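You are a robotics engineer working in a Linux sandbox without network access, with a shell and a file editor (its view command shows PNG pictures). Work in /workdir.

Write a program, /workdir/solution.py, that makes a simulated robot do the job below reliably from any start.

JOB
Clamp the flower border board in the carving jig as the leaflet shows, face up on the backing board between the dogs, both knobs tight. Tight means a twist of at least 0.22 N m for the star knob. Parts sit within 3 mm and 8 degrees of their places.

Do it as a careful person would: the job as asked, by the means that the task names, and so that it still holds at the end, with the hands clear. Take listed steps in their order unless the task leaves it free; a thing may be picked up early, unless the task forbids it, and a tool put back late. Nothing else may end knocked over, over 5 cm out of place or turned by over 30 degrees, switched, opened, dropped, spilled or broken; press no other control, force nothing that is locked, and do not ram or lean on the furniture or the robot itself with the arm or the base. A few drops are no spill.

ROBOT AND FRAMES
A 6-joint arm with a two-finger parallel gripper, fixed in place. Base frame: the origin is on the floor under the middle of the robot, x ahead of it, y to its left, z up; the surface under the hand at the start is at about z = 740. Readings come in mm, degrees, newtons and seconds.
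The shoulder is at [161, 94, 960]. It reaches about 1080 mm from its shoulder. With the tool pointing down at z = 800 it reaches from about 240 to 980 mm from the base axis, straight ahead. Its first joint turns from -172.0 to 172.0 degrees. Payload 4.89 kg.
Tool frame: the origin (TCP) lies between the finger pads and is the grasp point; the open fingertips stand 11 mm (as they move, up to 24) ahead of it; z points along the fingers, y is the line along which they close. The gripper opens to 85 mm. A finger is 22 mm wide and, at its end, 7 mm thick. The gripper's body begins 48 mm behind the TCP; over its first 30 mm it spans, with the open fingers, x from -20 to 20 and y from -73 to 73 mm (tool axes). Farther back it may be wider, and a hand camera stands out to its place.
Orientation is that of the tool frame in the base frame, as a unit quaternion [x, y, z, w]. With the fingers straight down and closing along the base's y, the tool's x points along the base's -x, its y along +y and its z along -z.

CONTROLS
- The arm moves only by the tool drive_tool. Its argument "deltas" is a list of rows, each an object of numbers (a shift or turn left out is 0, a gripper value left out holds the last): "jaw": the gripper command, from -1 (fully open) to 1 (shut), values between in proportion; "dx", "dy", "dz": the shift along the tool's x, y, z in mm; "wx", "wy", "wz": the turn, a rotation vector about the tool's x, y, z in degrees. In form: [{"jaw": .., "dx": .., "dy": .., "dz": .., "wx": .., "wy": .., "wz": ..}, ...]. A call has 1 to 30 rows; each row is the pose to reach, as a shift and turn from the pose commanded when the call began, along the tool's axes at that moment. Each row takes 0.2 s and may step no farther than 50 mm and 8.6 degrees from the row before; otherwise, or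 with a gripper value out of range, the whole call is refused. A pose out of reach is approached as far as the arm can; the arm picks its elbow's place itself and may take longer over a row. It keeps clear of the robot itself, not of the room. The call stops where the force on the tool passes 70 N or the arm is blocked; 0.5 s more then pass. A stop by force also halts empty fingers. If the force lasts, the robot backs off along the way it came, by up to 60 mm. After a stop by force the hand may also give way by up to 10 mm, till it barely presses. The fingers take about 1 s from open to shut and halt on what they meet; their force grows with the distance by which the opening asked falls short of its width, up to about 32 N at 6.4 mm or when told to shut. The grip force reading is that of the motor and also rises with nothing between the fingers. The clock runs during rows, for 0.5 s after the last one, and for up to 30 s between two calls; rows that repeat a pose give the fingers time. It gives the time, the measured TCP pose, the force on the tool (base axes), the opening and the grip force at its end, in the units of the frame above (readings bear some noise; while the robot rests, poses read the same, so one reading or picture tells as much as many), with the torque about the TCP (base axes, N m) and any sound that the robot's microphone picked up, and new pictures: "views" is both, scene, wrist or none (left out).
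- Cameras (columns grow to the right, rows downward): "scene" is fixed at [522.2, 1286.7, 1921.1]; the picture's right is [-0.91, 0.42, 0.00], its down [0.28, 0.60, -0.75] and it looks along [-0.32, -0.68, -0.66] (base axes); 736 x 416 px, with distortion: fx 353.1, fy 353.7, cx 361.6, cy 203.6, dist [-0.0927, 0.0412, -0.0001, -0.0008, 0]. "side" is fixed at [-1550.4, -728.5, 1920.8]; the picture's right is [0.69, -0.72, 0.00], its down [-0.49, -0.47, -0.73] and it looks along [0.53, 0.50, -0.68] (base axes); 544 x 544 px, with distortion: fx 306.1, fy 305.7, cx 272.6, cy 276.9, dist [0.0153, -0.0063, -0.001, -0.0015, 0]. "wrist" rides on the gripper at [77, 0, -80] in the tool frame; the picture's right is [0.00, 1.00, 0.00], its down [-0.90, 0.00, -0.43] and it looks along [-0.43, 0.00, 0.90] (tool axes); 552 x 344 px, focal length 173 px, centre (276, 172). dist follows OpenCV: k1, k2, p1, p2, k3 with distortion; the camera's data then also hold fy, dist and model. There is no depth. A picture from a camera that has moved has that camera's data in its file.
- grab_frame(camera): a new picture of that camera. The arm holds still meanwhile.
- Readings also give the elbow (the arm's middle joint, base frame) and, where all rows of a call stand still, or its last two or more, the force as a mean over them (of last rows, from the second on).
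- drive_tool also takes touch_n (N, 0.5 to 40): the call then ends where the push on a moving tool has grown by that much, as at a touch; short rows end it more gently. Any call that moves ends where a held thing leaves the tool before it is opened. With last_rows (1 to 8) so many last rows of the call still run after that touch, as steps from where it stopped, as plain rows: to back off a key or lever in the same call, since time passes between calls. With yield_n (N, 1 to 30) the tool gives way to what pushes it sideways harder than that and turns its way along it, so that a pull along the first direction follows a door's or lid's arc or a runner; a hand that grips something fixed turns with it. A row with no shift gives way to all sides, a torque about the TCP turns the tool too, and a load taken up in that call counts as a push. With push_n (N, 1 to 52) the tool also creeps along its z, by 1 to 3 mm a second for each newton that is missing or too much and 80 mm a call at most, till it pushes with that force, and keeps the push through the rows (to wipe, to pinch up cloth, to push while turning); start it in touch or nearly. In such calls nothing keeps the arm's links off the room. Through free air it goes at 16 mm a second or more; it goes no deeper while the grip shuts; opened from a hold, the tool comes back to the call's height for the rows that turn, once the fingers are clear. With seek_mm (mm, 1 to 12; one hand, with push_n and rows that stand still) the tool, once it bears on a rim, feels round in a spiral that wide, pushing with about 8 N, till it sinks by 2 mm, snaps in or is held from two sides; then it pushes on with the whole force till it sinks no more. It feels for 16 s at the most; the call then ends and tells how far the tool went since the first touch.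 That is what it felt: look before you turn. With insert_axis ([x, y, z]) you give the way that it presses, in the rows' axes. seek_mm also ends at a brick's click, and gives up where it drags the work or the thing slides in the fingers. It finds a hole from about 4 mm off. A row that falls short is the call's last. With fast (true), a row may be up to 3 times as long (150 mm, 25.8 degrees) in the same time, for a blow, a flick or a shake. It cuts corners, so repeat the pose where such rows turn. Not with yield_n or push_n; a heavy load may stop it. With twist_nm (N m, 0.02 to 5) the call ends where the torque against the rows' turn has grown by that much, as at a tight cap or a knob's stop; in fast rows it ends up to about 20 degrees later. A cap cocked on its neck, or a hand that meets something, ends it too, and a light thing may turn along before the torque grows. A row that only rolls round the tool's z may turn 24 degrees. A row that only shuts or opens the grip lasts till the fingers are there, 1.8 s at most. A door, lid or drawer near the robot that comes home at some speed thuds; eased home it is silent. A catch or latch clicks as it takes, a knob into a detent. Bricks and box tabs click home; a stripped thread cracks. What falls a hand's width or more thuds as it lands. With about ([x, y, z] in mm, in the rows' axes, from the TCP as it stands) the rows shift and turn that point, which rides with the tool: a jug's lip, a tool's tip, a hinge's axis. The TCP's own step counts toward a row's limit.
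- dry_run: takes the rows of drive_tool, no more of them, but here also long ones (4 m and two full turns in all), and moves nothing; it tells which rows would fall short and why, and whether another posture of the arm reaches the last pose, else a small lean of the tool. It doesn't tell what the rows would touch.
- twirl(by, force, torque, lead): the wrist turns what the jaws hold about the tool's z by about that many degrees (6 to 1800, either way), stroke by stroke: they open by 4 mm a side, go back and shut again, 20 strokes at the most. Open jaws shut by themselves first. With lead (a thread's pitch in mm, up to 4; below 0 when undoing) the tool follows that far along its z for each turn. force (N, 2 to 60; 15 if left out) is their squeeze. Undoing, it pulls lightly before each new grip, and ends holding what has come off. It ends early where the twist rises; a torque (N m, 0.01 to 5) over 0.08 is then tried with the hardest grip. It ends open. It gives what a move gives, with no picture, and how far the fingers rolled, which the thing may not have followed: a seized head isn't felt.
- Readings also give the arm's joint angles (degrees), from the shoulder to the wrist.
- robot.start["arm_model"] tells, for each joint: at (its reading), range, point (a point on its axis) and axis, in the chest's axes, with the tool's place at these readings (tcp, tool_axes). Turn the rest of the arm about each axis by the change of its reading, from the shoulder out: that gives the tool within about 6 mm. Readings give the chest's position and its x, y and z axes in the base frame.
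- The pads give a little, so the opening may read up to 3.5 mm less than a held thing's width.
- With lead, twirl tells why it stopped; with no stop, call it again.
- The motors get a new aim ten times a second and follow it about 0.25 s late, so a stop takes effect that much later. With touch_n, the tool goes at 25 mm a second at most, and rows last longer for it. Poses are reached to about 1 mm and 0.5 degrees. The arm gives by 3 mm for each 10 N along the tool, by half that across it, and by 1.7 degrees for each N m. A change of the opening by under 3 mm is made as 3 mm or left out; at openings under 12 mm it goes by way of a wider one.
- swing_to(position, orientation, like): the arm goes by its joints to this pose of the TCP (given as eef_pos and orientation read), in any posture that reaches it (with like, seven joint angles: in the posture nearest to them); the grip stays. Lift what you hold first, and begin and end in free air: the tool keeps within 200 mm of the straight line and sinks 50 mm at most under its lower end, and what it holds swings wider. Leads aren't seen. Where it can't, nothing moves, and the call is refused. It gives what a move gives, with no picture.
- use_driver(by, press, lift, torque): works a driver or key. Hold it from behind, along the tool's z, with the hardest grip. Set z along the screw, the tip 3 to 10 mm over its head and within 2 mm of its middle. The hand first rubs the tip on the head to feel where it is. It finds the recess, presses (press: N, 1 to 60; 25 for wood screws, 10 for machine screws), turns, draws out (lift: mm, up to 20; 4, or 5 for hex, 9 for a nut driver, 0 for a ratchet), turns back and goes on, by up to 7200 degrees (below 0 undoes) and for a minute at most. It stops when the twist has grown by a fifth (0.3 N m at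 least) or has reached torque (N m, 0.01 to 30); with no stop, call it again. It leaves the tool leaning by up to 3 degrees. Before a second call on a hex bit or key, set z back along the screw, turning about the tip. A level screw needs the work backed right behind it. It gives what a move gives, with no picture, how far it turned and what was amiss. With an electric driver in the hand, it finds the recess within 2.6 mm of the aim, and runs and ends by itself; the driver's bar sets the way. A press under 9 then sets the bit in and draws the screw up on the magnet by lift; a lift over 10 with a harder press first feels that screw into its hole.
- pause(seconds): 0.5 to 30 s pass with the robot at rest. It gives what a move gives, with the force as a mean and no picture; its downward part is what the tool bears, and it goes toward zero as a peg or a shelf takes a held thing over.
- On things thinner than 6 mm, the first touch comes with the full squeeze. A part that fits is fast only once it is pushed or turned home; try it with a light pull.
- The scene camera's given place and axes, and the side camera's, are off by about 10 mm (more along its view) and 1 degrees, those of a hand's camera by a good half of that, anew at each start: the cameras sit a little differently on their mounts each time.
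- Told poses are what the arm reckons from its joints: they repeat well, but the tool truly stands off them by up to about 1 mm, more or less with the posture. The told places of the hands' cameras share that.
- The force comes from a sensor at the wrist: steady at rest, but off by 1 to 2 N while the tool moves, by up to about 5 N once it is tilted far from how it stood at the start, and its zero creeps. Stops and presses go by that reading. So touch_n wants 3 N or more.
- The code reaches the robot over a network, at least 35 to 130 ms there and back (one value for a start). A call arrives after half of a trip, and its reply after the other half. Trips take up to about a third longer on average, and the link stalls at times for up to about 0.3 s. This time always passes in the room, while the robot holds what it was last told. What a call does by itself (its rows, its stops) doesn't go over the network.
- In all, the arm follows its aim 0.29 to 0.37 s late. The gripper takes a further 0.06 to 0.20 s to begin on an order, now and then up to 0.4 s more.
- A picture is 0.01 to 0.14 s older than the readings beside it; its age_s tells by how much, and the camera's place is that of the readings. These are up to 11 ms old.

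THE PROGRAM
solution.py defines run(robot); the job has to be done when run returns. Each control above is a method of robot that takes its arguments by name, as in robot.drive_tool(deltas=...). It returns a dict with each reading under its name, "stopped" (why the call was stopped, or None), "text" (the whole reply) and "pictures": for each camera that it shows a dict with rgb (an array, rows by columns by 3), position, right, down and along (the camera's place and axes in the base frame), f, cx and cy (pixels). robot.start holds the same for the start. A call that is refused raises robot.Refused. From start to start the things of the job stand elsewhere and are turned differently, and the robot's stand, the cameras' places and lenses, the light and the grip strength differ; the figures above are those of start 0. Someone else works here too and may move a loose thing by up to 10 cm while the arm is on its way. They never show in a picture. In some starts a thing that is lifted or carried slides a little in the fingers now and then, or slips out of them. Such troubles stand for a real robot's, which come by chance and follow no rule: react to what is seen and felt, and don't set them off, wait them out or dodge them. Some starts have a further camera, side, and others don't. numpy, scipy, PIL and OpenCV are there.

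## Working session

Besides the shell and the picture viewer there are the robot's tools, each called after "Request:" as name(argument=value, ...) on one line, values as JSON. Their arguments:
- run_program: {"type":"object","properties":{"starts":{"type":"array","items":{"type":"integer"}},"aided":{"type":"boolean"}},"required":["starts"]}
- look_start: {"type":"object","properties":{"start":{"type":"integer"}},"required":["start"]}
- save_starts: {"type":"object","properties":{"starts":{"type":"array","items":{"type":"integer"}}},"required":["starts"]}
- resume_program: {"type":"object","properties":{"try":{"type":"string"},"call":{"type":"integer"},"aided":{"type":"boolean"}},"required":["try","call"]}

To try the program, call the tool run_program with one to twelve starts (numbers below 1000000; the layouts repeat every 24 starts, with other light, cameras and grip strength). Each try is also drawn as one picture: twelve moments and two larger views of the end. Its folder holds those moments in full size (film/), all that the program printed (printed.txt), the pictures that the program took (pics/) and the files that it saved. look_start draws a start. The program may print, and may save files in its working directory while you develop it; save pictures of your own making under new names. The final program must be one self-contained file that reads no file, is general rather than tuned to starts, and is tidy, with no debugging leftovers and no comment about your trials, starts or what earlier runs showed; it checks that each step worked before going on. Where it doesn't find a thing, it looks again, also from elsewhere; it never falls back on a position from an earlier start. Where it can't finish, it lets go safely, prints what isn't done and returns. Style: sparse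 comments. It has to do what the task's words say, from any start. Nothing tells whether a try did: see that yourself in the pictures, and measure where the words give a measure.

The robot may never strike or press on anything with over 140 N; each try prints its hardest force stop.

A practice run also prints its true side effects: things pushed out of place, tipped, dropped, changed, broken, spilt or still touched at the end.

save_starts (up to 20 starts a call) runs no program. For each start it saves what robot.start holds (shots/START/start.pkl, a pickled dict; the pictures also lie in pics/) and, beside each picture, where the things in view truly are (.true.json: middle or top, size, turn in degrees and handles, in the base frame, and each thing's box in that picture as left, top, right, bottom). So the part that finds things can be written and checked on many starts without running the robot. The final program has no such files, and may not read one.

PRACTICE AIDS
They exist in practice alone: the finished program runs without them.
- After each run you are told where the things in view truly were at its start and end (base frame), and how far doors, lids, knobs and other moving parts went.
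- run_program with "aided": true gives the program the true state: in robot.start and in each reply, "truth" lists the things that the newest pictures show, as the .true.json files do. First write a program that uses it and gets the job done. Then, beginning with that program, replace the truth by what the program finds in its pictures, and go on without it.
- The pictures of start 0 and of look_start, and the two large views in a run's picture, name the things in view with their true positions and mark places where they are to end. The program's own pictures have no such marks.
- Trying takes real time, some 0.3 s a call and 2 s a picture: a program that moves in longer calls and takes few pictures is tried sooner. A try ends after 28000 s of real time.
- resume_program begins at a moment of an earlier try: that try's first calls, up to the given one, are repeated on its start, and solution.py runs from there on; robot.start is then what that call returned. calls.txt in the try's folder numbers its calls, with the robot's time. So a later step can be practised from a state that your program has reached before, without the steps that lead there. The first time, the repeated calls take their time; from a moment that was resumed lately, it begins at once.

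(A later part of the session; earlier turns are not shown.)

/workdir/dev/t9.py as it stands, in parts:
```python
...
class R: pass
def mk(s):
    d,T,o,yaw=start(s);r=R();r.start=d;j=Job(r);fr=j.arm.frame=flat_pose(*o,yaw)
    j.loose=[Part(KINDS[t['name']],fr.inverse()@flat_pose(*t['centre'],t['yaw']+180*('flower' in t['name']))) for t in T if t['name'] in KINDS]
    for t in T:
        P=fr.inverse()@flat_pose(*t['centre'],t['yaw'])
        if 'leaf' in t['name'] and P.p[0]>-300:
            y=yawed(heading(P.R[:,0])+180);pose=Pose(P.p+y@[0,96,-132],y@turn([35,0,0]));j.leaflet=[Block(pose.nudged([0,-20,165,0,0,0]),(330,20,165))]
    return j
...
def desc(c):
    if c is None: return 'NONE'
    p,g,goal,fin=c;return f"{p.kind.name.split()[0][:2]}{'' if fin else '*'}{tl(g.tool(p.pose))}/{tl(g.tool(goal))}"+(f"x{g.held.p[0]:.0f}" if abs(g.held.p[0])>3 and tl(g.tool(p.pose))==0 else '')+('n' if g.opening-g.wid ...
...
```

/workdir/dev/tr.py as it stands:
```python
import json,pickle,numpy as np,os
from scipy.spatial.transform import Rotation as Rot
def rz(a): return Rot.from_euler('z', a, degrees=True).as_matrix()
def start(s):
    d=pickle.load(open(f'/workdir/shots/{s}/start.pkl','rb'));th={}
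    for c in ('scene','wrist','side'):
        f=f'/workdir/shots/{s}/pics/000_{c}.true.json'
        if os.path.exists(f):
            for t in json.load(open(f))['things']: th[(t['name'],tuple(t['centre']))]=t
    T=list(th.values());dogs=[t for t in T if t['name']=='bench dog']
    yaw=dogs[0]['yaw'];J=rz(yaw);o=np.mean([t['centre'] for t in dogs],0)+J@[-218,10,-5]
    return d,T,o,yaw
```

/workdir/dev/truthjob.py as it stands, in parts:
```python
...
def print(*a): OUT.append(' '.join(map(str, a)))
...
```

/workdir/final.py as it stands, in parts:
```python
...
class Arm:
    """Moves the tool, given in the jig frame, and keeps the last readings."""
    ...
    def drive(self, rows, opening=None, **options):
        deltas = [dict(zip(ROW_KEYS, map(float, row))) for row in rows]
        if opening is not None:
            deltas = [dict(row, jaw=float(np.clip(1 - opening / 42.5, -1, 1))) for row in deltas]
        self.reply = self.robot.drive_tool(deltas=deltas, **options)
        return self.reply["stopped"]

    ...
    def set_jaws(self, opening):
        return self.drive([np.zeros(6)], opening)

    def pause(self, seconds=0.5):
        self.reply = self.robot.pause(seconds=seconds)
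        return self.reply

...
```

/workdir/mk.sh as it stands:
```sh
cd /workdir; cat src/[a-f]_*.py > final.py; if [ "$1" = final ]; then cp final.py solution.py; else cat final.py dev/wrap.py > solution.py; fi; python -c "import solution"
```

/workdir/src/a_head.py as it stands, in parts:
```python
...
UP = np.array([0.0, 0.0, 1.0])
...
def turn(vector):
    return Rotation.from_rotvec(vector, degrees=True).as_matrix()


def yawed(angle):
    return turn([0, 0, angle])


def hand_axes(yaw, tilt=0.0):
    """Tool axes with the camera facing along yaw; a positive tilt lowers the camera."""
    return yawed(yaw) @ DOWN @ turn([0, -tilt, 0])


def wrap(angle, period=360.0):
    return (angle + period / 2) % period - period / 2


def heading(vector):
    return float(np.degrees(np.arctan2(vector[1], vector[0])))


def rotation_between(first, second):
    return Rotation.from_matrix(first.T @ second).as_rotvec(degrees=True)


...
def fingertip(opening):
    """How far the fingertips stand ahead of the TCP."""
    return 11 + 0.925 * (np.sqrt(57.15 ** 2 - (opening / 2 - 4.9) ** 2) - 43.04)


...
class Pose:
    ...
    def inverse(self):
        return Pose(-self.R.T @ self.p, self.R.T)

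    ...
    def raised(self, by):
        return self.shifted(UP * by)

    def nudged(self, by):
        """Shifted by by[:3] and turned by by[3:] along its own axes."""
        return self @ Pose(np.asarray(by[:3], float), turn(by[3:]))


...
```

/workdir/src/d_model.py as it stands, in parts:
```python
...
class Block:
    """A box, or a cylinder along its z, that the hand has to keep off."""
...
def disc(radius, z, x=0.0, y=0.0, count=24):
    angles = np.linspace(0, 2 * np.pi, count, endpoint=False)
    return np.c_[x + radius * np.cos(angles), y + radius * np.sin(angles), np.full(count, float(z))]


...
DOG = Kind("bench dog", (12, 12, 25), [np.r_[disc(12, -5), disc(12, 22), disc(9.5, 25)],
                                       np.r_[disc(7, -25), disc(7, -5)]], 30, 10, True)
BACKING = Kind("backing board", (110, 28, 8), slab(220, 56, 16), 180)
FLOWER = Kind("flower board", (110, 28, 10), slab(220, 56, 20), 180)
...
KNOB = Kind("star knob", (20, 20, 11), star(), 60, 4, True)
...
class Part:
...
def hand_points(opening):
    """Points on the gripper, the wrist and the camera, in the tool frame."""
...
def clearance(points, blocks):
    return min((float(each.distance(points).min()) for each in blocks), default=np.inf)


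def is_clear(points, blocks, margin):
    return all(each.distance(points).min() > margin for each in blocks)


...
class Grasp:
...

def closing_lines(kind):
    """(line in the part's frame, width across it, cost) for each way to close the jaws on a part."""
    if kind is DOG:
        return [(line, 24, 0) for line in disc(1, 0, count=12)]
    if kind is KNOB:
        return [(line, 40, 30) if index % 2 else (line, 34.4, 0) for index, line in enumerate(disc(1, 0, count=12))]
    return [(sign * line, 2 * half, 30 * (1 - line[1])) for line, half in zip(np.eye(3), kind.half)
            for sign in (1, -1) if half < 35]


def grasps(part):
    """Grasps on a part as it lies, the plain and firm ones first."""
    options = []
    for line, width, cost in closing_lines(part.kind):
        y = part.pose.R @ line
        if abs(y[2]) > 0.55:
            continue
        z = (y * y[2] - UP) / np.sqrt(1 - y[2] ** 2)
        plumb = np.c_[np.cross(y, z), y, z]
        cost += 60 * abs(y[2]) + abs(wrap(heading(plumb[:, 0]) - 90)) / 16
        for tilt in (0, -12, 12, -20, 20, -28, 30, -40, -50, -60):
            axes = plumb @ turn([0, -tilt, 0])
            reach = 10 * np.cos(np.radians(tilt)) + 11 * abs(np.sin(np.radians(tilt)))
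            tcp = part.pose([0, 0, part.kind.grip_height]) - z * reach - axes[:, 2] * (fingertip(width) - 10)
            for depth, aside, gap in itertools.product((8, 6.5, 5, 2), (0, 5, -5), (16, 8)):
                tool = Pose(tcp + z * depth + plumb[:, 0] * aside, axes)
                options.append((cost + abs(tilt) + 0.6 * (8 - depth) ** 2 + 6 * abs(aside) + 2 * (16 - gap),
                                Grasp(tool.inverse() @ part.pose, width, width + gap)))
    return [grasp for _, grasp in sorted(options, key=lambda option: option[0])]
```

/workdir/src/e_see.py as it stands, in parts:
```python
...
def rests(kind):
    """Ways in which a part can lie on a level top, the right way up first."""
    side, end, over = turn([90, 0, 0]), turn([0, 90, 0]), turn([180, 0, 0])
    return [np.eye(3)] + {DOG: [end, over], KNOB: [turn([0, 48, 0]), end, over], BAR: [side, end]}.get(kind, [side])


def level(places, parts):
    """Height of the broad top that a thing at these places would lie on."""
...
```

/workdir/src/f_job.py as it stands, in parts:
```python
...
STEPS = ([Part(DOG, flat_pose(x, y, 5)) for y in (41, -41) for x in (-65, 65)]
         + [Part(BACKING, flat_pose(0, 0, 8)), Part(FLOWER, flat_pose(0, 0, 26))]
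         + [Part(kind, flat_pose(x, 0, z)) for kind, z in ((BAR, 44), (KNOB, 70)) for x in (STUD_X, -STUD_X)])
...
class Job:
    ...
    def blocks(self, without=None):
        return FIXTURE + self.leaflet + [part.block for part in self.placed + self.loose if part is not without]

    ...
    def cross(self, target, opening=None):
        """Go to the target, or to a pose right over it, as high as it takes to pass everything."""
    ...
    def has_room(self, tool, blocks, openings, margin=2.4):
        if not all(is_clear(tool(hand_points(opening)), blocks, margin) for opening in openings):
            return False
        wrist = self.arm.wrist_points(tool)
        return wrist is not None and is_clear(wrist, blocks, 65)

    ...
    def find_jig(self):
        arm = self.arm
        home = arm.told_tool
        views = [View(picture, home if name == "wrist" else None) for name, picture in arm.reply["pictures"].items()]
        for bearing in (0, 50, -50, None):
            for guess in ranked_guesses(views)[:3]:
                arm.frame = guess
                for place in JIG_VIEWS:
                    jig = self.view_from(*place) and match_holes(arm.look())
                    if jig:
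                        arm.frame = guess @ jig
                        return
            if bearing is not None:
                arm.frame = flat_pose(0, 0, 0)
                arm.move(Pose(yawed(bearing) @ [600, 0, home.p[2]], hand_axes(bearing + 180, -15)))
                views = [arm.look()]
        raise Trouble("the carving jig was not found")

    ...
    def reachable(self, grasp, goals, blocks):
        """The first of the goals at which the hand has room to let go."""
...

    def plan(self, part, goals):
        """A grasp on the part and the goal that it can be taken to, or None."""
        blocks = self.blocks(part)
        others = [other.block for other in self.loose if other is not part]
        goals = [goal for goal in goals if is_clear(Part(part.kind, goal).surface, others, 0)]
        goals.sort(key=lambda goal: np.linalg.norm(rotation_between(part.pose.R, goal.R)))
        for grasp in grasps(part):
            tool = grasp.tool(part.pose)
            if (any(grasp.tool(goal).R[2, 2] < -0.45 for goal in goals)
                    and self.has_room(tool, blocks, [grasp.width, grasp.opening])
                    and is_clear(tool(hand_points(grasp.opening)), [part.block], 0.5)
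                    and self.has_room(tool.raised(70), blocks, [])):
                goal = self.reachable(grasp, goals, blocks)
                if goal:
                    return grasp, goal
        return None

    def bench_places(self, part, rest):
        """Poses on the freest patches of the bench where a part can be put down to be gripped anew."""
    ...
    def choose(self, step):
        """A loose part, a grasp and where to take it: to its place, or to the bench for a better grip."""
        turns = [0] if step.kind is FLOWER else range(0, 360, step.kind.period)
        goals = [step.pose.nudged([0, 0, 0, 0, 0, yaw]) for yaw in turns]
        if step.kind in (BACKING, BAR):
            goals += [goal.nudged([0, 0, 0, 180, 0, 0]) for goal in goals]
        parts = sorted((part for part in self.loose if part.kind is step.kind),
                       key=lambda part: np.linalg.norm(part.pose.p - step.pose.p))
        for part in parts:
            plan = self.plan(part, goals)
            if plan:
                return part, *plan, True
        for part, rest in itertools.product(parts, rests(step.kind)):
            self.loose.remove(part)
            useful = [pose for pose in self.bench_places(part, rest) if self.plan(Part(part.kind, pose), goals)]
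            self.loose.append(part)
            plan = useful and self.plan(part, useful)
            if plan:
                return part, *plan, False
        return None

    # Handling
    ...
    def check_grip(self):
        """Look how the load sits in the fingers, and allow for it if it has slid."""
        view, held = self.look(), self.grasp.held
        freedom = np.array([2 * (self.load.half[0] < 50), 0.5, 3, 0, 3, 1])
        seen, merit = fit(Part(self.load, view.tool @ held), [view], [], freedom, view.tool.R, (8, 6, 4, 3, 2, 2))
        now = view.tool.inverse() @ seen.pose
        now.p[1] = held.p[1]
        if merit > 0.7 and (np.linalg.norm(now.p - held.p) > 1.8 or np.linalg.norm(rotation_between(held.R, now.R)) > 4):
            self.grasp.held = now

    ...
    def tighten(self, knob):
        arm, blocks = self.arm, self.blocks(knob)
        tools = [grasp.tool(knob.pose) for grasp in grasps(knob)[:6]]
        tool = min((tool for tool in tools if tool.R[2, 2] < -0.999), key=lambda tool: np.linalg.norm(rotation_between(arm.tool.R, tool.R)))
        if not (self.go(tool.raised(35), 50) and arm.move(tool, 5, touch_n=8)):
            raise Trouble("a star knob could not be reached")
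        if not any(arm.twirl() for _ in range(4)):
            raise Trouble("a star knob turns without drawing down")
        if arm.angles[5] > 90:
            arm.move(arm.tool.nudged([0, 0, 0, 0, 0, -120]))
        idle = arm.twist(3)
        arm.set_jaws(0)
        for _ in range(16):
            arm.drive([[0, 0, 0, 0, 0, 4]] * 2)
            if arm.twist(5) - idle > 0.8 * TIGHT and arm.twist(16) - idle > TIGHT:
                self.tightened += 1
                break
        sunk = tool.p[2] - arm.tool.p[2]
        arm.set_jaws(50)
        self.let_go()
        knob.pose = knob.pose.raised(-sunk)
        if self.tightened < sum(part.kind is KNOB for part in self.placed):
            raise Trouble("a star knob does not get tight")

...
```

```bash
cd /workdir/dev && python -c "
from t9 import *
for s in range(24):
    j=mk(s);print(s,[(p.kind.name[:2],p.pose.p[:2].round().tolist(),round(heading(p.pose.R[:,0]))) for p in j.loose if p.kind in(FLOWER,BACKING)])
"
```

```text
0 [('ba', [62.0, 144.0], 177), ('fl', [-177.0, 163.0], 7)]
1 [('ba', [128.0, 146.0], -178), ('fl', [-216.0, 122.0], -1)]
2 [('ba', [119.0, 180.0], 175), ('fl', [-143.0, 125.0], 5)]
3 [('ba', [120.0, 170.0], 168), ('fl', [-207.0, 133.0], 4)]
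4 [('ba', [146.0, 184.0], 14), ('fl', [-119.0, 176.0], 13)]
5 [('ba', [115.0, 170.0], -174), ('fl', [-161.0, 150.0], -6)]
6 [('ba', [142.0, 183.0], 21), ('fl', [-110.0, 154.0], 179)]
7 [('ba', [95.0, 163.0], -170), ('fl', [-146.0, 124.0], 2)]
8 [('ba', [135.0, 158.0], -16), ('fl', [-208.0, 139.0], 13)]
9 [('ba', [132.0, 163.0], 13), ('fl', [-124.0, 146.0], -13)]
10 [('ba', [101.0, 149.0], -170), ('fl', [-178.0, 153.0], 11)]
11 [('ba', [140.0, 155.0], -169), ('fl', [-122.0, 164.0], 2)]
12 [('ba', [68.0, 171.0], 178), ('fl', [-163.0, 146.0], -139)]
13 [('ba', [131.0, 163.0], 20), ('fl', [-149.0, 168.0], -8)]
14 [('ba', [153.0, 178.0], -179), ('fl', [-131.0, 157.0], 24)]
15 [('ba', [96.0, 166.0], 161), ('fl', [-169.0, 144.0], -3)]
16 [('ba', [139.0, 184.0], 3), ('fl', [-147.0, 157.0], -2)]
17 [('ba', [125.0, 178.0], -168), ('fl', [-158.0, 126.0], 4)]
18 [('ba', [101.0, 181.0], 176), ('fl', [-147.0, 150.0], 23)]
19 [('ba', [116.0, 147.0], 174), ('fl', [-153.0, 142.0], 6)]
20 [('ba', [145.0, 143.0], -178), ('fl', [-128.0, 158.0], 0)]
21 [('ba', [104.0, 173.0], -180), ('fl', [-138.0, 167.0], -14)]
22 [('ba', [124.0, 184.0], 174), ('fl', [-124.0, 155.0], 8)]
23 [('ba', [137.0, 148.0], 6), ('fl', [-172.0, 148.0], -176)]
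```

```bash
cd /workdir && python - <<'E'
s=open('src/d_model.py').read()
a=s.index('def closing_lines'); b=s.index('def grasps(')
s=s[:a]+'''def closing_lines(kind):
    """(line in the part's frame, width along it, cost) for each way to close the jaws on a part."""
    lines = [(sign * line, 2 * half, 40 * (1 - line[1])) for line, half in zip(np.eye(3), kind.half)
             for sign in (1, -1) if half < 35 and (line[2] or not kind.round)]
    if kind is DOG:
        lines += [(line, 24, 0) for line in disc(1, 0, count=12)]
    if kind is KNOB:
        lines += [(line, 40, 40) if index % 2 else (line, 34.4, 0) for index, line in enumerate(disc(1, 0, count=12))]
    return lines


'''+s[b:]
s=s.replace('''    options = []
    for line, width, cost''','''    options = []
    asides = (0, 20, -20, 38, -38, 92, -92) if part.kind.half[0] > 50 else (0, 5, -5)
    for line, width, cost''')
s=s.replace('''            tcp = part.pose([0, 0, part.kind.grip_height]) - z * reach - axes[:, 2] * (fingertip(width) - 10)
            for depth, aside, gap in itertools.product((8, 6.5, 5, 2), (0, 5, -5), (16, 8)):
                tool = Pose(tcp + z * depth + plumb[:, 0] * aside, axes)
                options.append((cost + abs(tilt) + 0.6 * (8 - depth) ** 2 + 6 * abs(aside) + 2 * (16 - gap),
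                                Grasp(tool.inverse() @ part.pose, width, width + gap)))
''','''            tcp = middle - z * reach - axes[:, 2] * (fingertip(width) - 10)
            for depth, aside, gap in itertools.product((8, 6.5, 5, 2), asides, (16, 8)):
                tool = Pose(tcp + z * depth + plumb[:, 0] * aside, axes)
                awkward = 1.2 * abs(tilt) + 0.9 * (8 - depth) ** 2 + 6 * abs(aside) ** 0.5 + 1.5 * (16 - gap)
                options.append((cost + awkward, Grasp(tool.inverse() @ part.pose, width, width + gap)))
''').replace('''        plumb = np.c_[np.cross(y, z), y, z]
''','''        plumb = np.c_[np.cross(y, z), y, z]
        middle = part.pose([0, 0, 0 if line[2] else part.kind.grip_height])
''')
open('src/d_model.py','w').write(s)
s=open('src/f_job.py').read()
s=s.replace('''        if merit > 0.7 and (np.linalg.norm(now.p - held.p) > 1.8 or np.linalg.norm(rotation_between(held.R, now.R)) > 4):
''','''        slid = np.linalg.norm(Part(self.load, now).points - Part(self.load, held).points, axis=1).max()
        if merit > 0.7 and slid > 2.3:
''')
s=s.replace('''        tools = [grasp.tool(knob.pose) for grasp in grasps(knob)[:6]]
        tool = min((tool for tool in tools if tool.R[2, 2] < -0.999), key=lambda tool: np.linalg.norm(rotation_between(arm.tool.R, tool.R)))
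''','''        flats = heading(knob.pose.R[:, 0]) + 30
        yaw = heading(arm.tool.R[:, 1]) - 90
        tool = Pose(knob.pose.p + UP * (fingertip(34.4) - 4), hand_axes(yaw + wrap(flats - yaw, 60)))
''').replace("arm, blocks = self.arm, self.blocks(knob)","arm = self.arm")
open('src/f_job.py','w').write(s)
E
cd dev && timeout 300 python t9.py | cut -c1-120 | grep -E "NONE|x|n |w " ; cat > t10.py <<'E'
from t9 import *
rng=np.random.default_rng(int(sys.argv[1]))
for n in range(int(sys.argv[2])):
    s=rng.integers(24);j=mk(s);pose=Pose(np.array([-30,-175,-26.]),turn([35,0,0]));j.leaflet=[Block(pose.nudged([0,-20,165,0,0,0]),(330,20,165))]
    k=rng.choice([0,1,2,3,6,7,8,9])
    for st in STEPS[:k]:
        p=min([p for p in j.loose if p.kind is st.kind],key=lambda p:np.linalg.norm(p.pose.p-st.pose.p));j.loose.remove(p);j.placed.append(st)
    st=STEPS[k];j.loose=[p for p in j.loose if p.kind is not st.kind];ri=rng.integers(1,len(rests(st.kind))) if st.kind is not DOG else 1;rest=rests(st.kind)[ri]
    while True:
        xy=np.r_[rng.uniform(-250,270),rng.uniform(-170,200),0];z=level(xy[None],j.placed)[0]
        p=Part(st.kind,Pose(xy+UP*(z-Part(st.kind,Pose(np.zeros(3),rest)).bottom),yawed(rng.uniform(0,360))@rest))
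        if clearance(p.surface,j.blocks())>-.1 and (level(p.points,j.placed)==z).mean()>.8: break
    j.loose.append(p);t=time.process_time();c=j.choose(st)
    print(s,st.kind.name,ri,p.pose.p.round(),round(heading(p.pose.R[:,2])),desc(c),'%.0fs'%(time.process_time()-t),flush=True)
E
(timeout 500 python t10.py 1 22 > /tmp/a.txt &  timeout 500 python t10.py 2 22 > /tmp/b.txt; wait); cat /tmp/a.txt /tmp/b.txt
```

```text
0 0 be0/0 be0/0 be0/0x-5 be-12/-12 ba0/0 fl0/0 cl0/0 cl0/0 st0/0 st0/0 0.8
2 0 be0/0 be0/0 be0/0 be0/0 ba0/0 fl0/0x38 cl0/0 cl0/0 st0/0 st0/0 0.3
3 0 be0/0 be0/0 be0/0x-5 be-12/-12 ba0/0 fl0/0 cl0/0 cl0/0 st0/0 st0/0 0.8
7 1 be0/0 be0/0 be0/0 be0/0 ba0/0 fl0/0x38 cl0/0 cl0/0 st0/0 st0/0 0.3
10 0 be0/0 be0/0 be0/0 be0/0 ba0/0 fl0/0 cl0/0 cl0/0 st-12/-12n st0/0 0.4
17 0 be0/0 be0/0 be0/0 be-12/-12 ba0/0 fl0/0x20 cl0/0 cl0/0 st0/0x-5 st0/0 0.4
19 0 be0/0 be0/0 be0/0 be0/0 ba0/0 fl0/0 cl0/0 cl0/0 st0/0w st0/0 0.3
11 clamp bar 2 [-175.  181.    4.] 112 NONE 30s
22 star knob 2 [180. -19.  -7.] -162 NONE 2s
2 bench dog 1 [-166.  189.  -14.] -174 be-30/60 0s
7 bench dog 1 [ 227. -155.  -14.] -170 be*-12/-12 3s
20 bench dog 1 [-218.   67.  -14.] -53 be*40/-50 1s
5 clamp bar 2 [187.  19.   4.] -176 NONE 29s
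6 star knob 3 [-173.  133.  -15.] 156 st*-30/60w 1s
18 star knob 3 [195. 149. -15.] -134 st*-30/60w 3s
4 bench dog 1 [-237.   79.  -14.] -29 be*40/-50 1s
11 star knob 3 [210.  74.  11.] -2 NONE 2s
16 star knob 3 [ 182. -147.  -15.] -153 NONE 2s
5 bench dog 1 [-114.  -14.   12.] 38 be*0/0x5 2s
3 bench dog 1 [-26. 151. -14.] -132 be-30/60 0s
15 bench dog 1 [-72.  31.  12.] 71 be-30/60 0s
19 star knob 3 [-124.  -75.   11.] -64 st*-30/60w 1s
21 bench dog 1 [-54. -14.  12.] -121 be-30/60 0s
13 bench dog 1 [-60.  -4.  12.] 132 be*0/0x-10 2s
3 bench dog 1 [-87.  43.  12.] -10 be-30/60 0s
21 star knob 1 [145.  51.  16.] -30 st0/-44 0s
18 star knob 3 [  10. -141.  -15.] 86 NONE 3s
13 bench dog 1 [-181.   17.  -14.] -77 be*0/0x-5 2s
23 bench dog 1 [ 190. -124.  -14.] -96 be*-30/-30 2s
20 bench dog 1 [  42. -114.  -14.] 156 be*0/0n 2s
16 clamp bar 2 [ 79. 188.   4.] -114 NONE 30s
10 bench dog 1 [-194. -131.  -14.] 73 be*0/0x-10 2s
9 bench dog 1 [-39.  21.  12.] -146 be*0/0 3s
21 bench dog 1 [181.  14. -14.] -111 NONE 3s
20 clamp bar 1 [-230.   90.  -12.] 74 NONE 29s
6 star knob 1 [-50. 190. -10.] -147 st0/-44 0s
20 bench dog 1 [-16.  11.  12.] -137 be-30/60 0s
18 clamp bar 2 [-228.  -60.    4.] -26 NONE 25s
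6 star knob 1 [-193. -149.  -10.] -7 st0/-44 0s
0 bench dog 1 [-173.  -92.  -14.] 159 be-30/60 0s
10 star knob 1 [ 250. -148.  -10.] 75 st0/48w 0s
23 clamp bar 2 [-217. -102.    4.] 164 NONE 29s
18 bench dog 1 [-223.  191.  -14.] -139 be-30/60n 0s
16 star knob 1 [-117.   60.   16.] 139 st0/44 0s
12 bench dog 1 [209.  37.  12.] -103 be-30/60 0s
15 bench dog 1 [ 35. -63.  12.] 38 be*40/-50 1s
14 bench dog 1 [-116.    2.   12.] -65 be*0/0x-5 2s
12 bench dog 1 [253. 179. -14.] 88 be-30/60 0s
10 clamp bar 2 [ 113. -138.    4.] 169 NONE 26s
8 star knob 2 [-125. -113.   -7.] 141 st-26/60 0s
8 clamp bar 1 [119. 103. -12.] -100 NONE 28s
```

```bash
cd /workdir && python - <<'E'
s=open('src/d_model.py').read()
s=s.replace("else (0, 5, -5)","else (0, 5, -5, 10, -10)").replace("6 * abs(aside) ** 0.5","9 * abs(aside) ** 0.5")
s=s.replace('''            for depth, aside, gap in itertools.product((8, 6.5, 5, 2), asides, (16, 8)):
''','''            for depth, aside, gap in itertools.product((8, 6.5, 5, 2), asides, (16, 8)):
                if abs(aside) == 10 and abs(tilt) < 25:
                    continue
''')
open('src/d_model.py','w').write(s)
s=open('src/f_job.py').read()
s=s.replace('''        for part, rest in itertools.product(parts, rests(step.kind)):
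            self.loose.remove(part)
            useful = [pose for pose in self.bench_places(part, rest) if self.plan(Part(part.kind, pose), goals)]
            self.loose.append(part)
            plan = useful and self.plan(part, useful)
            if plan:
                return part, *plan, False
        return None
''','''        for picky, part, rest in itertools.product((True, False), parts, rests(step.kind)):
            places = self.bench_places(part, rest)
            if picky:
                places = [pose for pose in places if self.plan(Part(part.kind, pose), goals, part)]
            plan = places and self.plan(part, places, part)
            if plan:
                return part, *plan, False
        return None
''').replace('''    def plan(self, part, goals):
        """A grasp on the part and the goal that it can be taken to, or None."""
        blocks = self.blocks(part)
        others = [other.block for other in self.loose if other is not part]
''','''    def plan(self, part, goals, without):
        """A grasp on the part and the goal that it can be taken to, or None."""
        blocks = self.blocks(without)
        others = [other.block for other in self.loose if other is not without]
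''').replace("plan = self.plan(part, goals)\n","plan = self.plan(part, goals, part)\n")
s=s.replace('''        for grasp in grasps(part):
            tool = grasp.tool(part.pose)
            if (any(grasp.tool(goal).R[2, 2] < -0.45 for goal in goals)
                    and self.has_room(tool, blocks, [grasp.width, grasp.opening])
                    and is_clear(tool(hand_points(grasp.opening)), [part.block], 0.5)
                    and self.has_room(tool.raised(70), blocks, [])):
                goal = self.reachable(grasp, goals, blocks)
                if goal:
                    return grasp, goal
        return None
''','''        uprights = np.reshape([goal.R[2] for goal in goals], (-1, 3))
        for grasp in grasps(part):
            if (uprights @ grasp.held.R[2] < -0.45).any():
                tool = grasp.tool(part.pose)
                goal = (self.has_room(tool, blocks, [grasp.width, grasp.opening])
                        and is_clear(tool(hand_points(grasp.opening)), [part.block], 0.5)
                        and self.has_room(tool.raised(70), blocks, []) and self.reachable(grasp, goals, blocks))
                if goal:
                    return grasp, goal
        return None
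''')
open('src/f_job.py','w').write(s)
E
sh mk.sh; cd dev; (timeout 500 python t10.py 1 22 > /tmp/a.txt &  timeout 500 python t10.py 2 22 > /tmp/b.txt; wait); cat /tmp/a.txt /tmp/b.txt | grep -E "NONE|clamp|knob 3|[1-9].s"
```

```text
11 clamp bar 2 [-175.  181.    4.] 112 cl-30/60 0s
22 star knob 2 [180. -19.  -7.] -162 st*24/24 2s
5 clamp bar 2 [187.  19.   4.] -176 cl*0/0x5 8s
6 star knob 3 [-173.  133.  -15.] 156 st*-30/60w 1s
18 star knob 3 [195. 149. -15.] -134 st*-30/60w 3s
11 star knob 3 [210.  74.  11.] -2 st*0/0 3s
16 star knob 3 [ 182. -147.  -15.] -153 st*-12/-12 2s
19 star knob 3 [-124.  -75.   11.] -64 st*-30/60w 1s
21 star knob 1 [145.  51.  16.] -30 st0/-44 0s
18 star knob 3 [  10. -141.  -15.] 86 st*0/0 4s
16 clamp bar 2 [ 79. 188.   4.] -114 cl28/-62 0s
21 bench dog 1 [181.  14. -14.] -111 NONE 3s
20 clamp bar 1 [-230.   90.  -12.] 74 cl28/-62w 0s
6 star knob 1 [-50. 190. -10.] -147 st0/-44 0s
18 clamp bar 2 [-228.  -60.    4.] -26 cl-30/60 0s
6 star knob 1 [-193. -149.  -10.] -7 st0/-44 0s
10 star knob 1 [ 250. -148.  -10.] 75 st0/48w 0s
23 clamp bar 2 [-217. -102.    4.] 164 cl-30/60 0s
16 star knob 1 [-117.   60.   16.] 139 st0/44 0s
10 clamp bar 2 [ 113. -138.    4.] 169 cl28/-62 0s
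8 star knob 2 [-125. -113.   -7.] 141 st-26/60 0s
8 clamp bar 1 [119. 103. -12.] -100 cl-30/60w 0s
```

Request:
run_program(starts=[1], aided=true)

```text
start 1: the program ran to its end; ended at 634 s after 343 calls; force stops 0; side effects: none; picture: runs/013_start1/film.png
truly, at the start (base frame, mm): pale backing board middle [683.0, 35.0, 748.0], turned -133.0 degrees; flower border board middle [457.0, -225.0, 750.0], turned -136.0 degrees; bench dog middle [800.0, 46.0, 771.0], turned 45.0 degrees; bench dog middle [838.0, 8.0, 771.0], turned 45.0 degrees; bench dog middle [876.0, -31.0, 771.0], turned 45.0 degrees; bench dog middle [914.0, -69.0, 771.0], turned 45.0 degrees; clamp bar middle [760.0, -340.0, 748.0], turned 113.0 degrees; clamp bar middle [520.0, -355.0, 748.0], turned 135.0 degrees; star knob middle [600.0, -324.0, 751.0], turned 67.0 degrees; star knob middle [677.0, -436.0, 751.0], turned 57.0 degrees
truly, at the end (base frame, mm): pale backing board middle [697.0, -158.0, 774.0], turned -135.0 degrees; flower border board middle [696.0, -159.0, 792.0], turned -135.0 degrees; bench dog middle [713.0, -84.0, 771.0], turned 45.0 degrees; bench dog middle [620.0, -176.0, 771.0], turned 46.0 degrees; bench dog middle [678.0, -234.0, 771.0], turned 46.0 degrees; bench dog middle [771.0, -142.0, 771.0], turned 46.0 degrees; clamp bar middle [778.0, -75.0, 810.0], turned 44.0 degrees; clamp bar middle [613.0, -243.0, 810.0], turned -135.0 degrees; star knob middle [779.0, -75.0, 829.0], turned 22.0 degrees; star knob middle [677.0, -436.0, 751.0], turned 57.0 degrees; carving jig leaflet middle [905.0, -429.0, 873.0], turned -135.0 degrees
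Stopped: a star knob does not get tight. Not done: putting in a star knob, tightening a star knob, tightening a star knob.
```

```bash
cd /workdir && cut -c1-210 runs/013_start1/out.txt | head -150 | awk 'NR<22 || NR>44'
```

```text
2 t11 L1 find_jig () = None  cpu8
16 t37 L7 measure_jig () = None (P[696.8, -158.0, 765.9] 45.09 [-0.2, 0.6, -2.7, 0.1, -0.0, -0.1]) 
21 t43 L9 survey () = None (flower board[-215.6, 122.1, -16.0]y-1t0 backing board[127.9, 146.3, -18.0]y2t0 clamp bar[-82.2, -173.9, -18.0]y68t0 clamp bar[-263.2, -15.1, -18.0]y90t0 star knob[-209.8, -181.9, -15
21 t43 L9 choose (bench dog[-65.0, 41.0, 5.0]y0t0) = (bench dog[217.8, 17.5, 5.0]y0t0 G[0.0, 0.0, 25.6]w24/40 P[-65.0, 41.0, 5.0] True)  
    fit reach_for q0.97 [0.5, -0.2, 0.0] [0.0, 0.0, 0.0]
    fit reach_for q0.93 [-0.2, 0.1, 0.0] [0.0, 0.0, 0.0]
26 t52 L11 reach_for (bench dog[217.8, 17.5, 5.0]y0t0 G[0.0, 0.0, 25.6]w24/40) = True  
28 t55 L11 pick (bench dog[217.8, 17.5, 5.0]y0t0 G[0.0, 0.0, 25.6]w24/40) = True w23.9 tilt0 
    fit check_grip q0.83 [0.5, -0.4, -0.1] [-0.1, -0.0, -0.0]
31 t60 L12 check_grip () = None G[-0.4, 0.0, 26.1]w24/40 
      > 33 drive_tool 70.5 ['the tool went since the first touch: [-1.5, -0.4, 0.2]']
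33 t70 L12 lower (P[-65.0, 41.0, 5.0] True) = True w23.9 atP[-66.0, 41.8, 5.2] tilt-1 
    fit seen_in_place q0.95 [-0.4, 1.3, 0.0] [0.0, 0.0, 0.0]
36 t73 L13 seen_in_place (bench dog P[-65.0, 41.0, 5.0]) = bench dog[-65.4, 42.3, 5.0]y0t0  
36 t73 L13 choose (bench dog[65.0, 41.0, 5.0]y0t0) = (bench dog[217.8, 71.3, 5.0]y0t0 G[0.0, 0.0, 25.6]w24/40 P[65.0, 41.0, 5.0] True)  
    fit reach_for q1.00 [0.4, -0.1, 0.0] [0.0, 0.0, 0.0]
    fit reach_for q0.98 [0.0, 0.1, 0.0] [0.0, 0.0, 0.0]
42 t81 L15 reach_for (bench dog[217.8, 71.3, 5.0]y0t0 G[0.0, 0.0, 25.6]w24/40) = True  
44 t84 L15 pick (bench dog[217.8, 71.3, 5.0]y0t0 G[0.0, 0.0, 25.6]w24/40) = True w23.9 tilt0 
    fit check_grip q0.83 [0.3, -0.1, 0.0] [0.7, 0.0, 0.0]
47 t88 L16 check_grip () = None G[0.4, 0.0, 25.8]w24/40 
82 t143 L25 seen_in_place (bench dog P[65.0, -41.0, 5.0]) = bench dog[65.6, -40.9, 5.0]y0t0  
82 t143 L25 choose (backing board[0.0, 0.0, 8.0]y0t0) = (backing board[127.9, 146.3, -18.0]y2t0 G[0.0, 0.0, 14.5]w56/72 P[0.0, 0.0, 8.0] True)  
    fit reach_for q1.00 [0.1, -0.6, 0.0] [0.0, 0.0, -0.1]
    fit reach_for q1.00 [0.0, -0.0, 0.0] [0.0, 0.0, 0.0]
88 t152 L27 reach_for (backing board[127.9, 146.3, -18.0]y2t0 G[0.0, 0.0, 14.5]w56/72) = True  
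90 t156 L27 pick (backing board[127.9, 146.3, -18.0]y2t0 G[0.0, 0.0, 14.5]w56/72) = True w56.0 tilt0 
    fit check_grip q0.53 [-0.0, -0.6, -0.0] [-0.0, -0.1, -0.1]
93 t159 L28 check_grip () = None G[-0.1, 0.0, 14.2]w56/72 
94 t164 L28 lower (P[0.0, 0.0, 8.0] True) = True w56.0 atP[0.9, -0.0, 7.9] tilt0 
    fit seen_in_place q1.00 [0.5, -0.5, 0.0] [0.0, 0.0, -0.5]
97 t167 L29 seen_in_place (backing board P[0.0, 0.0, 8.0]) = backing board[0.5, -0.5, 8.0]y-0t0  
97 t167 L29 choose (flower board[0.0, 0.0, 26.0]y0t0) = (flower board[-215.6, 122.1, -16.0]y-1t0 G[0.0, 0.0, 13.0]w56/72 P[0.0, 0.0, 26.0] True)  
    fit reach_for q0.99 [0.4, 0.2, 0.0] [0.0, 0.0, -0.0]
    fit reach_for q1.00 [-0.1, 0.1, 0.0] [0.0, 0.0, -0.0]
103 t178 L31 reach_for (flower board[-215.6, 122.1, -16.0]y-1t0 G[0.0, 0.0, 13.0]w56/72) = True  
105 t182 L31 pick (flower board[-215.6, 122.1, -16.0]y-1t0 G[0.0, 0.0, 13.0]w56/72) = True w56.0 tilt-0 
    fit check_grip q0.92 [0.0, 0.0, -0.1] [0.0, 0.1, -0.1]
108 t186 L32 check_grip () = None G[0.7, 0.0, 12.9]w56/72 
109 t190 L32 lower (P[0.0, 0.0, 26.0] True) = True w56.0 atP[0.1, -0.0, 26.0] tilt-0 
    fit seen_in_place q0.99 [0.3, -0.4, 0.0] [0.0, 0.0, -0.3]
112 t193 L33 seen_in_place (flower board P[0.0, 0.0, 26.0]) = flower board[0.3, -0.4, 26.0]y-0t0  
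112 t193 L33 choose (clamp bar[118.0, 0.0, 44.0]y0t0) = (clamp bar[-82.2, -173.9, -18.0]y68t0 G[0.0, 0.0, 18.4]w28/44 P[118.0, 0.0, 44.0] True)  
    fit reach_for q0.94 [-0.1, 0.0, 0.0] [0.0, 0.0, -0.2]
    fit reach_for q0.99 [-0.2, 0.0, 0.0] [0.0, 0.0, 0.0]
117 t201 L35 reach_for (clamp bar[-82.2, -173.9, -18.0]y68t0 G[0.0, 0.0, 18.4]w28/44) = True  
119 t204 L35 pick (clamp bar[-82.2, -173.9, -18.0]y68t0 G[0.0, 0.0, 18.4]w28/44) = True w27.9 tilt0 
    fit check_grip q0.78 [1.1, -0.4, -0.0] [0.0, -0.4, -0.4]
122 t209 L36 check_grip () = None G[-0.5, 0.0, 18.2]w28/44 
      > 124 drive_tool 220.6 ['the tool went since the first touch: [-2.6, -0.7, -0.5]']
124 t221 L36 lower (P[118.0, 0.0, 44.0] True) = True w27.9 atP[116.1, 0.9, 43.6] tilt1 
    fit seen_in_place q0.81 [-0.6, 0.5, 0.0] [0.0, 0.0, -0.4]
127 t224 L37 seen_in_place (clamp bar P[118.0, 0.0, 44.0]) = clamp bar[117.4, 0.5, 44.0]y-0t0  
127 t224 L37 choose (clamp bar[-118.0, 0.0, 44.0]y0t0) = (clamp bar[-263.2, -15.1, -18.0]y90t0 G[0.0, 0.0, 18.4]w28/44 P[-118.0, 0.0, 44.0] True)  
    fit reach_for q0.96 [-0.1, 0.6, 0.0] [0.0, 0.0, -0.1]
    fit reach_for q0.92 [0.1, -0.2, 0.0] [0.0, 0.0, -0.0]
132 t231 L39 reach_for (clamp bar[-263.2, -15.1, -18.0]y90t0 G[0.0, 0.0, 18.4]w28/44) = True  
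134 t234 L39 pick (clamp bar[-263.2, -15.1, -18.0]y90t0 G[0.0, 0.0, 18.4]w28/44) = True w27.9 tilt0 
    fit check_grip q0.80 [-0.1, -0.1, 0.4] [-0.0, -0.1, 0.3]
137 t239 L40 check_grip () = None G[-0.1, 0.0, 18.3]w28/44 
138 t243 L40 lower (P[-118.0, 0.0, 44.0] True) = True w27.9 atP[-118.2, -0.4, 44.0] tilt-0 
    fit seen_in_place q0.93 [-0.3, -0.7, 0.0] [0.0, 0.0, -0.2]
141 t246 L41 seen_in_place (clamp bar P[-118.0, 0.0, 44.0]) = clamp bar[-118.3, -0.7, 44.0]y180t0  
141 t246 L41 choose (star knob[118.0, 0.0, 70.0]y0t0) = (star knob[-185.1, -49.2, -15.0]y24t0 G[0.0, 0.0, 18.8]w34.4/50.4 P[118.0, 0.0, 70.0] True)  
    fit reach_for q0.93 [-0.0, 0.1, 0.0] [0.0, 0.0, -1.9]
    fit reach_for q0.92 [0.0, 0.0, 0.0] [0.0, 0.0, -0.3]
146 t251 L43 reach_for (star knob[-185.1, -49.2, -15.0]y24t0 G[0.0, 0.0, 18.8]w34.4/50.4) = True  
148 t255 L43 pick (star knob[-185.1, -49.2, -15.0]y24t0 G[0.0, 0.0, 18.8]w34.4/50.4) = True w34.4 tilt0 
    fit check_grip q0.94 [-0.3, 0.4, 0.4] [-0.2, -0.4, -0.1]
151 t260 L44 check_grip () = None G[-0.6, 0.0, 19.2]w34.4/50.4 
152 t263 L44 lower (P[118.0, 0.0, 70.0] True) = True w34.4 atP[117.8, 0.3, 70.2] tilt0 
    fit seen_in_place q0.97 [0.0, -0.2, 0.0] [0.0, 0.0, 0.2]
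155 t265 L45 seen_in_place (star knob P[118.0, 0.0, 70.0]) = star knob[118.0, -0.2, 70.0]y0t0  
      > 158 twirl 338.9 ['fingers rolled: 1080.0', 'strokes: 7']
158 t339 L45 twirl () = False 1080.0 z86.5 j147 F[0.2, -0.6, -0.1] 
      > 159 twirl 404.7 ['fingers rolled: 900.0', 'strokes: 6']
159 t405 L45 twirl () = False 900.0 z84.0 j146 F[0.2, -0.2, -0.1] 
      > 160 twirl 431.2 ['fingers rolled: 127.0', 'strokes: 3', 'stopped: the twist at the wrist rose to the torque asked for']
160 t431 L45 twirl () = True 127.0 z83.6 j88 F[0.0, -0.2, 0.6] 
163 t434 L45 twist (3) = 0.00  
170 t443 L45 twist (5) = 0.17  
176 t449 L45 twist (5) = 0.24  
182 t456 L45 twist (5) = 0.28  
188 t462 L45 twist (5) = 0.32  
204 t480 L45 twist (16) = 0.22  
210 t486 L45 twist (5) = 0.40  
226 t504 L45 twist (16) = 0.30  
232 t510 L45 twist (5) = 0.34  
248 t528 L45 twist (16) = 0.32  
254 t535 L45 twist (5) = 0.35  
270 t552 L45 twist (16) = 0.27  
276 t559 L45 twist (5) = 0.32  
292 t576 L45 twist (16) = 0.25  
298 t584 L45 twist (5) = 0.25  
304 t590 L45 twist (5) = 0.29  
310 t597 L45 twist (5) = 0.21  
316 t604 L45 twist (5) = 0.22  
322 t610 L45 twist (5) = 0.14  
328 t617 L45 twist (5) = 0.15  
334 t623 L45 twist (5) = 0.11  
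340 t630 L45 twist (5) = 0.04  
343 t634 L45 put_aside () = None  
```

```bash
cd /workdir && sed -n '156,166p;338,341p' runs/013_start1/calls.txt | cut -c1-260; cat > dev/exp.py <<'E'

def run(robot):
    arm = Arm(robot); arm.pause()
    def st(tag, n=8):
        T=[arm.pause()['ft_torque'][2] for _ in range(n)]; r=arm.reply
        y=[(t['yaw'],t['centre'][2]) for t in robot.grab_frame(camera='wrist')['truth'] if t['name']=='star knob' and t['centre'][2]>800]
        print(tag,'j',r['joint angles'][-1],y,'w',r['gripper_width'],r['grasp_force'],'T %.2f sd %.2f'%(np.mean(T),np.std(T)),r['mean force'])
    st('open',2)
    arm.set_jaws(0); st('shut',3)
    for i in range(14):
        arm.drive([[0,0,0,0,0,4]]*2); st(i)
E
cat final.py dev/exp.py > solution.py
```

```text
156 266.8 s drive_tool
157 269.2 s drive_tool
158 338.9 s twirl
159 404.7 s twirl
160 431.2 s twirl
161 432.3 s pause
162 433.4 s pause
163 434.4 s pause
164 436.0 s drive_tool
165 437.2 s drive_tool
166 438.2 s pause
338 627.7 s pause
339 628.8 s pause
340 629.9 s pause
341 631.2 s drive_tool
```

Request:
resume_program(try="013_start1", call=160, aided=true)

```text
start 1: the program ran to its end; ended at 579 s after 149 calls; force stops 0; side effects: jg knob1 is still touched; picture: runs/014_start1/film.png
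truly, at the start (base frame, mm): pale backing board middle [683.0, 35.0, 748.0], turned -133.0 degrees; flower border board middle [457.0, -225.0, 750.0], turned -136.0 degrees; bench dog middle [800.0, 46.0, 771.0], turned 45.0 degrees; bench dog middle [838.0, 8.0, 771.0], turned 45.0 degrees; bench dog middle [876.0, -31.0, 771.0], turned 45.0 degrees; bench dog middle [914.0, -69.0, 771.0], turned 45.0 degrees; clamp bar middle [760.0, -340.0, 748.0], turned 113.0 degrees; clamp bar middle [520.0, -355.0, 748.0], turned 135.0 degrees; star knob middle [600.0, -324.0, 751.0], turned 67.0 degrees; star knob middle [677.0, -436.0, 751.0], turned 57.0 degrees
truly, at the end (base frame, mm): pale backing board middle [697.0, -158.0, 774.0], turned -135.0 degrees; flower border board middle [696.0, -159.0, 792.0], turned -135.0 degrees; bench dog middle [713.0, -84.0, 771.0], turned 45.0 degrees; bench dog middle [620.0, -176.0, 771.0], turned 46.0 degrees; bench dog middle [678.0, -234.0, 771.0], turned 46.0 degrees; bench dog middle [771.0, -142.0, 771.0], turned 46.0 degrees; clamp bar middle [778.0, -75.0, 810.0], turned 44.0 degrees; clamp bar middle [613.0, -243.0, 810.0], turned -135.0 degrees; star knob middle [779.0, -75.0, 829.0], turned 25.0 degrees; star knob middle [677.0, -436.0, 751.0], turned 57.0 degrees; carving jig leaflet middle [905.0, -429.0, 873.0], turned -135.0 degrees
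open j 87.5 [(45.0, 829.0)] w 51.7 0.0 T 0.00 sd 0.00 [0.17, -0.11, 0.52]
shut j 87.5 [(45.0, 829.0)] w 34.4 21.2 T -0.01 sd 0.01 [0.26, -0.24, 1.18]
0 j 91.1 [(42.0, 829.0)] w 34.4 21.0 T 0.15 sd 0.10 [0.48, 0.14, 1.16]
1 j 95.2 [(39.0, 829.0)] w 34.4 20.9 T 0.27 sd 0.10 [0.08, -0.26, 0.47]
2 j 99.1 [(35.0, 829.0)] w 34.8 21.3 T 0.29 sd 0.14 [0.44, -0.45, 0.78]
3 j 102.9 [(31.0, 829.0)] w 34.8 21.1 T 0.32 sd 0.12 [0.93, -0.76, 0.81]
4 j 106.9 [(29.0, 829.0)] w 35.1 20.5 T 0.35 sd 0.11 [0.54, -0.01, 0.53]
5 j 111.0 [(28.0, 829.0)] w 35.9 20.6 T 0.29 sd 0.07 [0.69, 0.0, 0.3]
6 j 115.1 [(27.0, 829.0)] w 36.9 20.6 T 0.36 sd 0.05 [1.54, 0.95, 0.6]
7 j 119.2 [(27.0, 829.0)] w 38.0 20.7 T 0.23 sd 0.07 [2.02, -1.84, 0.35]
8 j 123.1 [(26.0, 829.0)] w 38.4 21.1 T 0.25 sd 0.08 [0.57, -0.28, 0.11]
9 j 127.1 [(26.0, 829.0)] w 39.1 20.6 T 0.15 sd 0.10 [2.09, 0.81, 0.57]
10 j 131.1 [(26.0, 829.0)] w 39.5 20.5 T 0.19 sd 0.12 [1.13, -0.59, 0.4]
11 j 135.2 [(25.0, 829.0)] w 39.5 20.6 T 0.13 sd 0.07 [-0.2, -0.56, -0.27]
12 j 139.4 [(25.0, 829.0)] w 39.5 21.0 T 0.16 sd 0.07 [0.31, -0.37, -0.31]
13 j 143.6 [(25.0, 829.0)] w 39.5 21.2 T 0.02 sd 0.12 [2.57, 0.54, 0.09]
```

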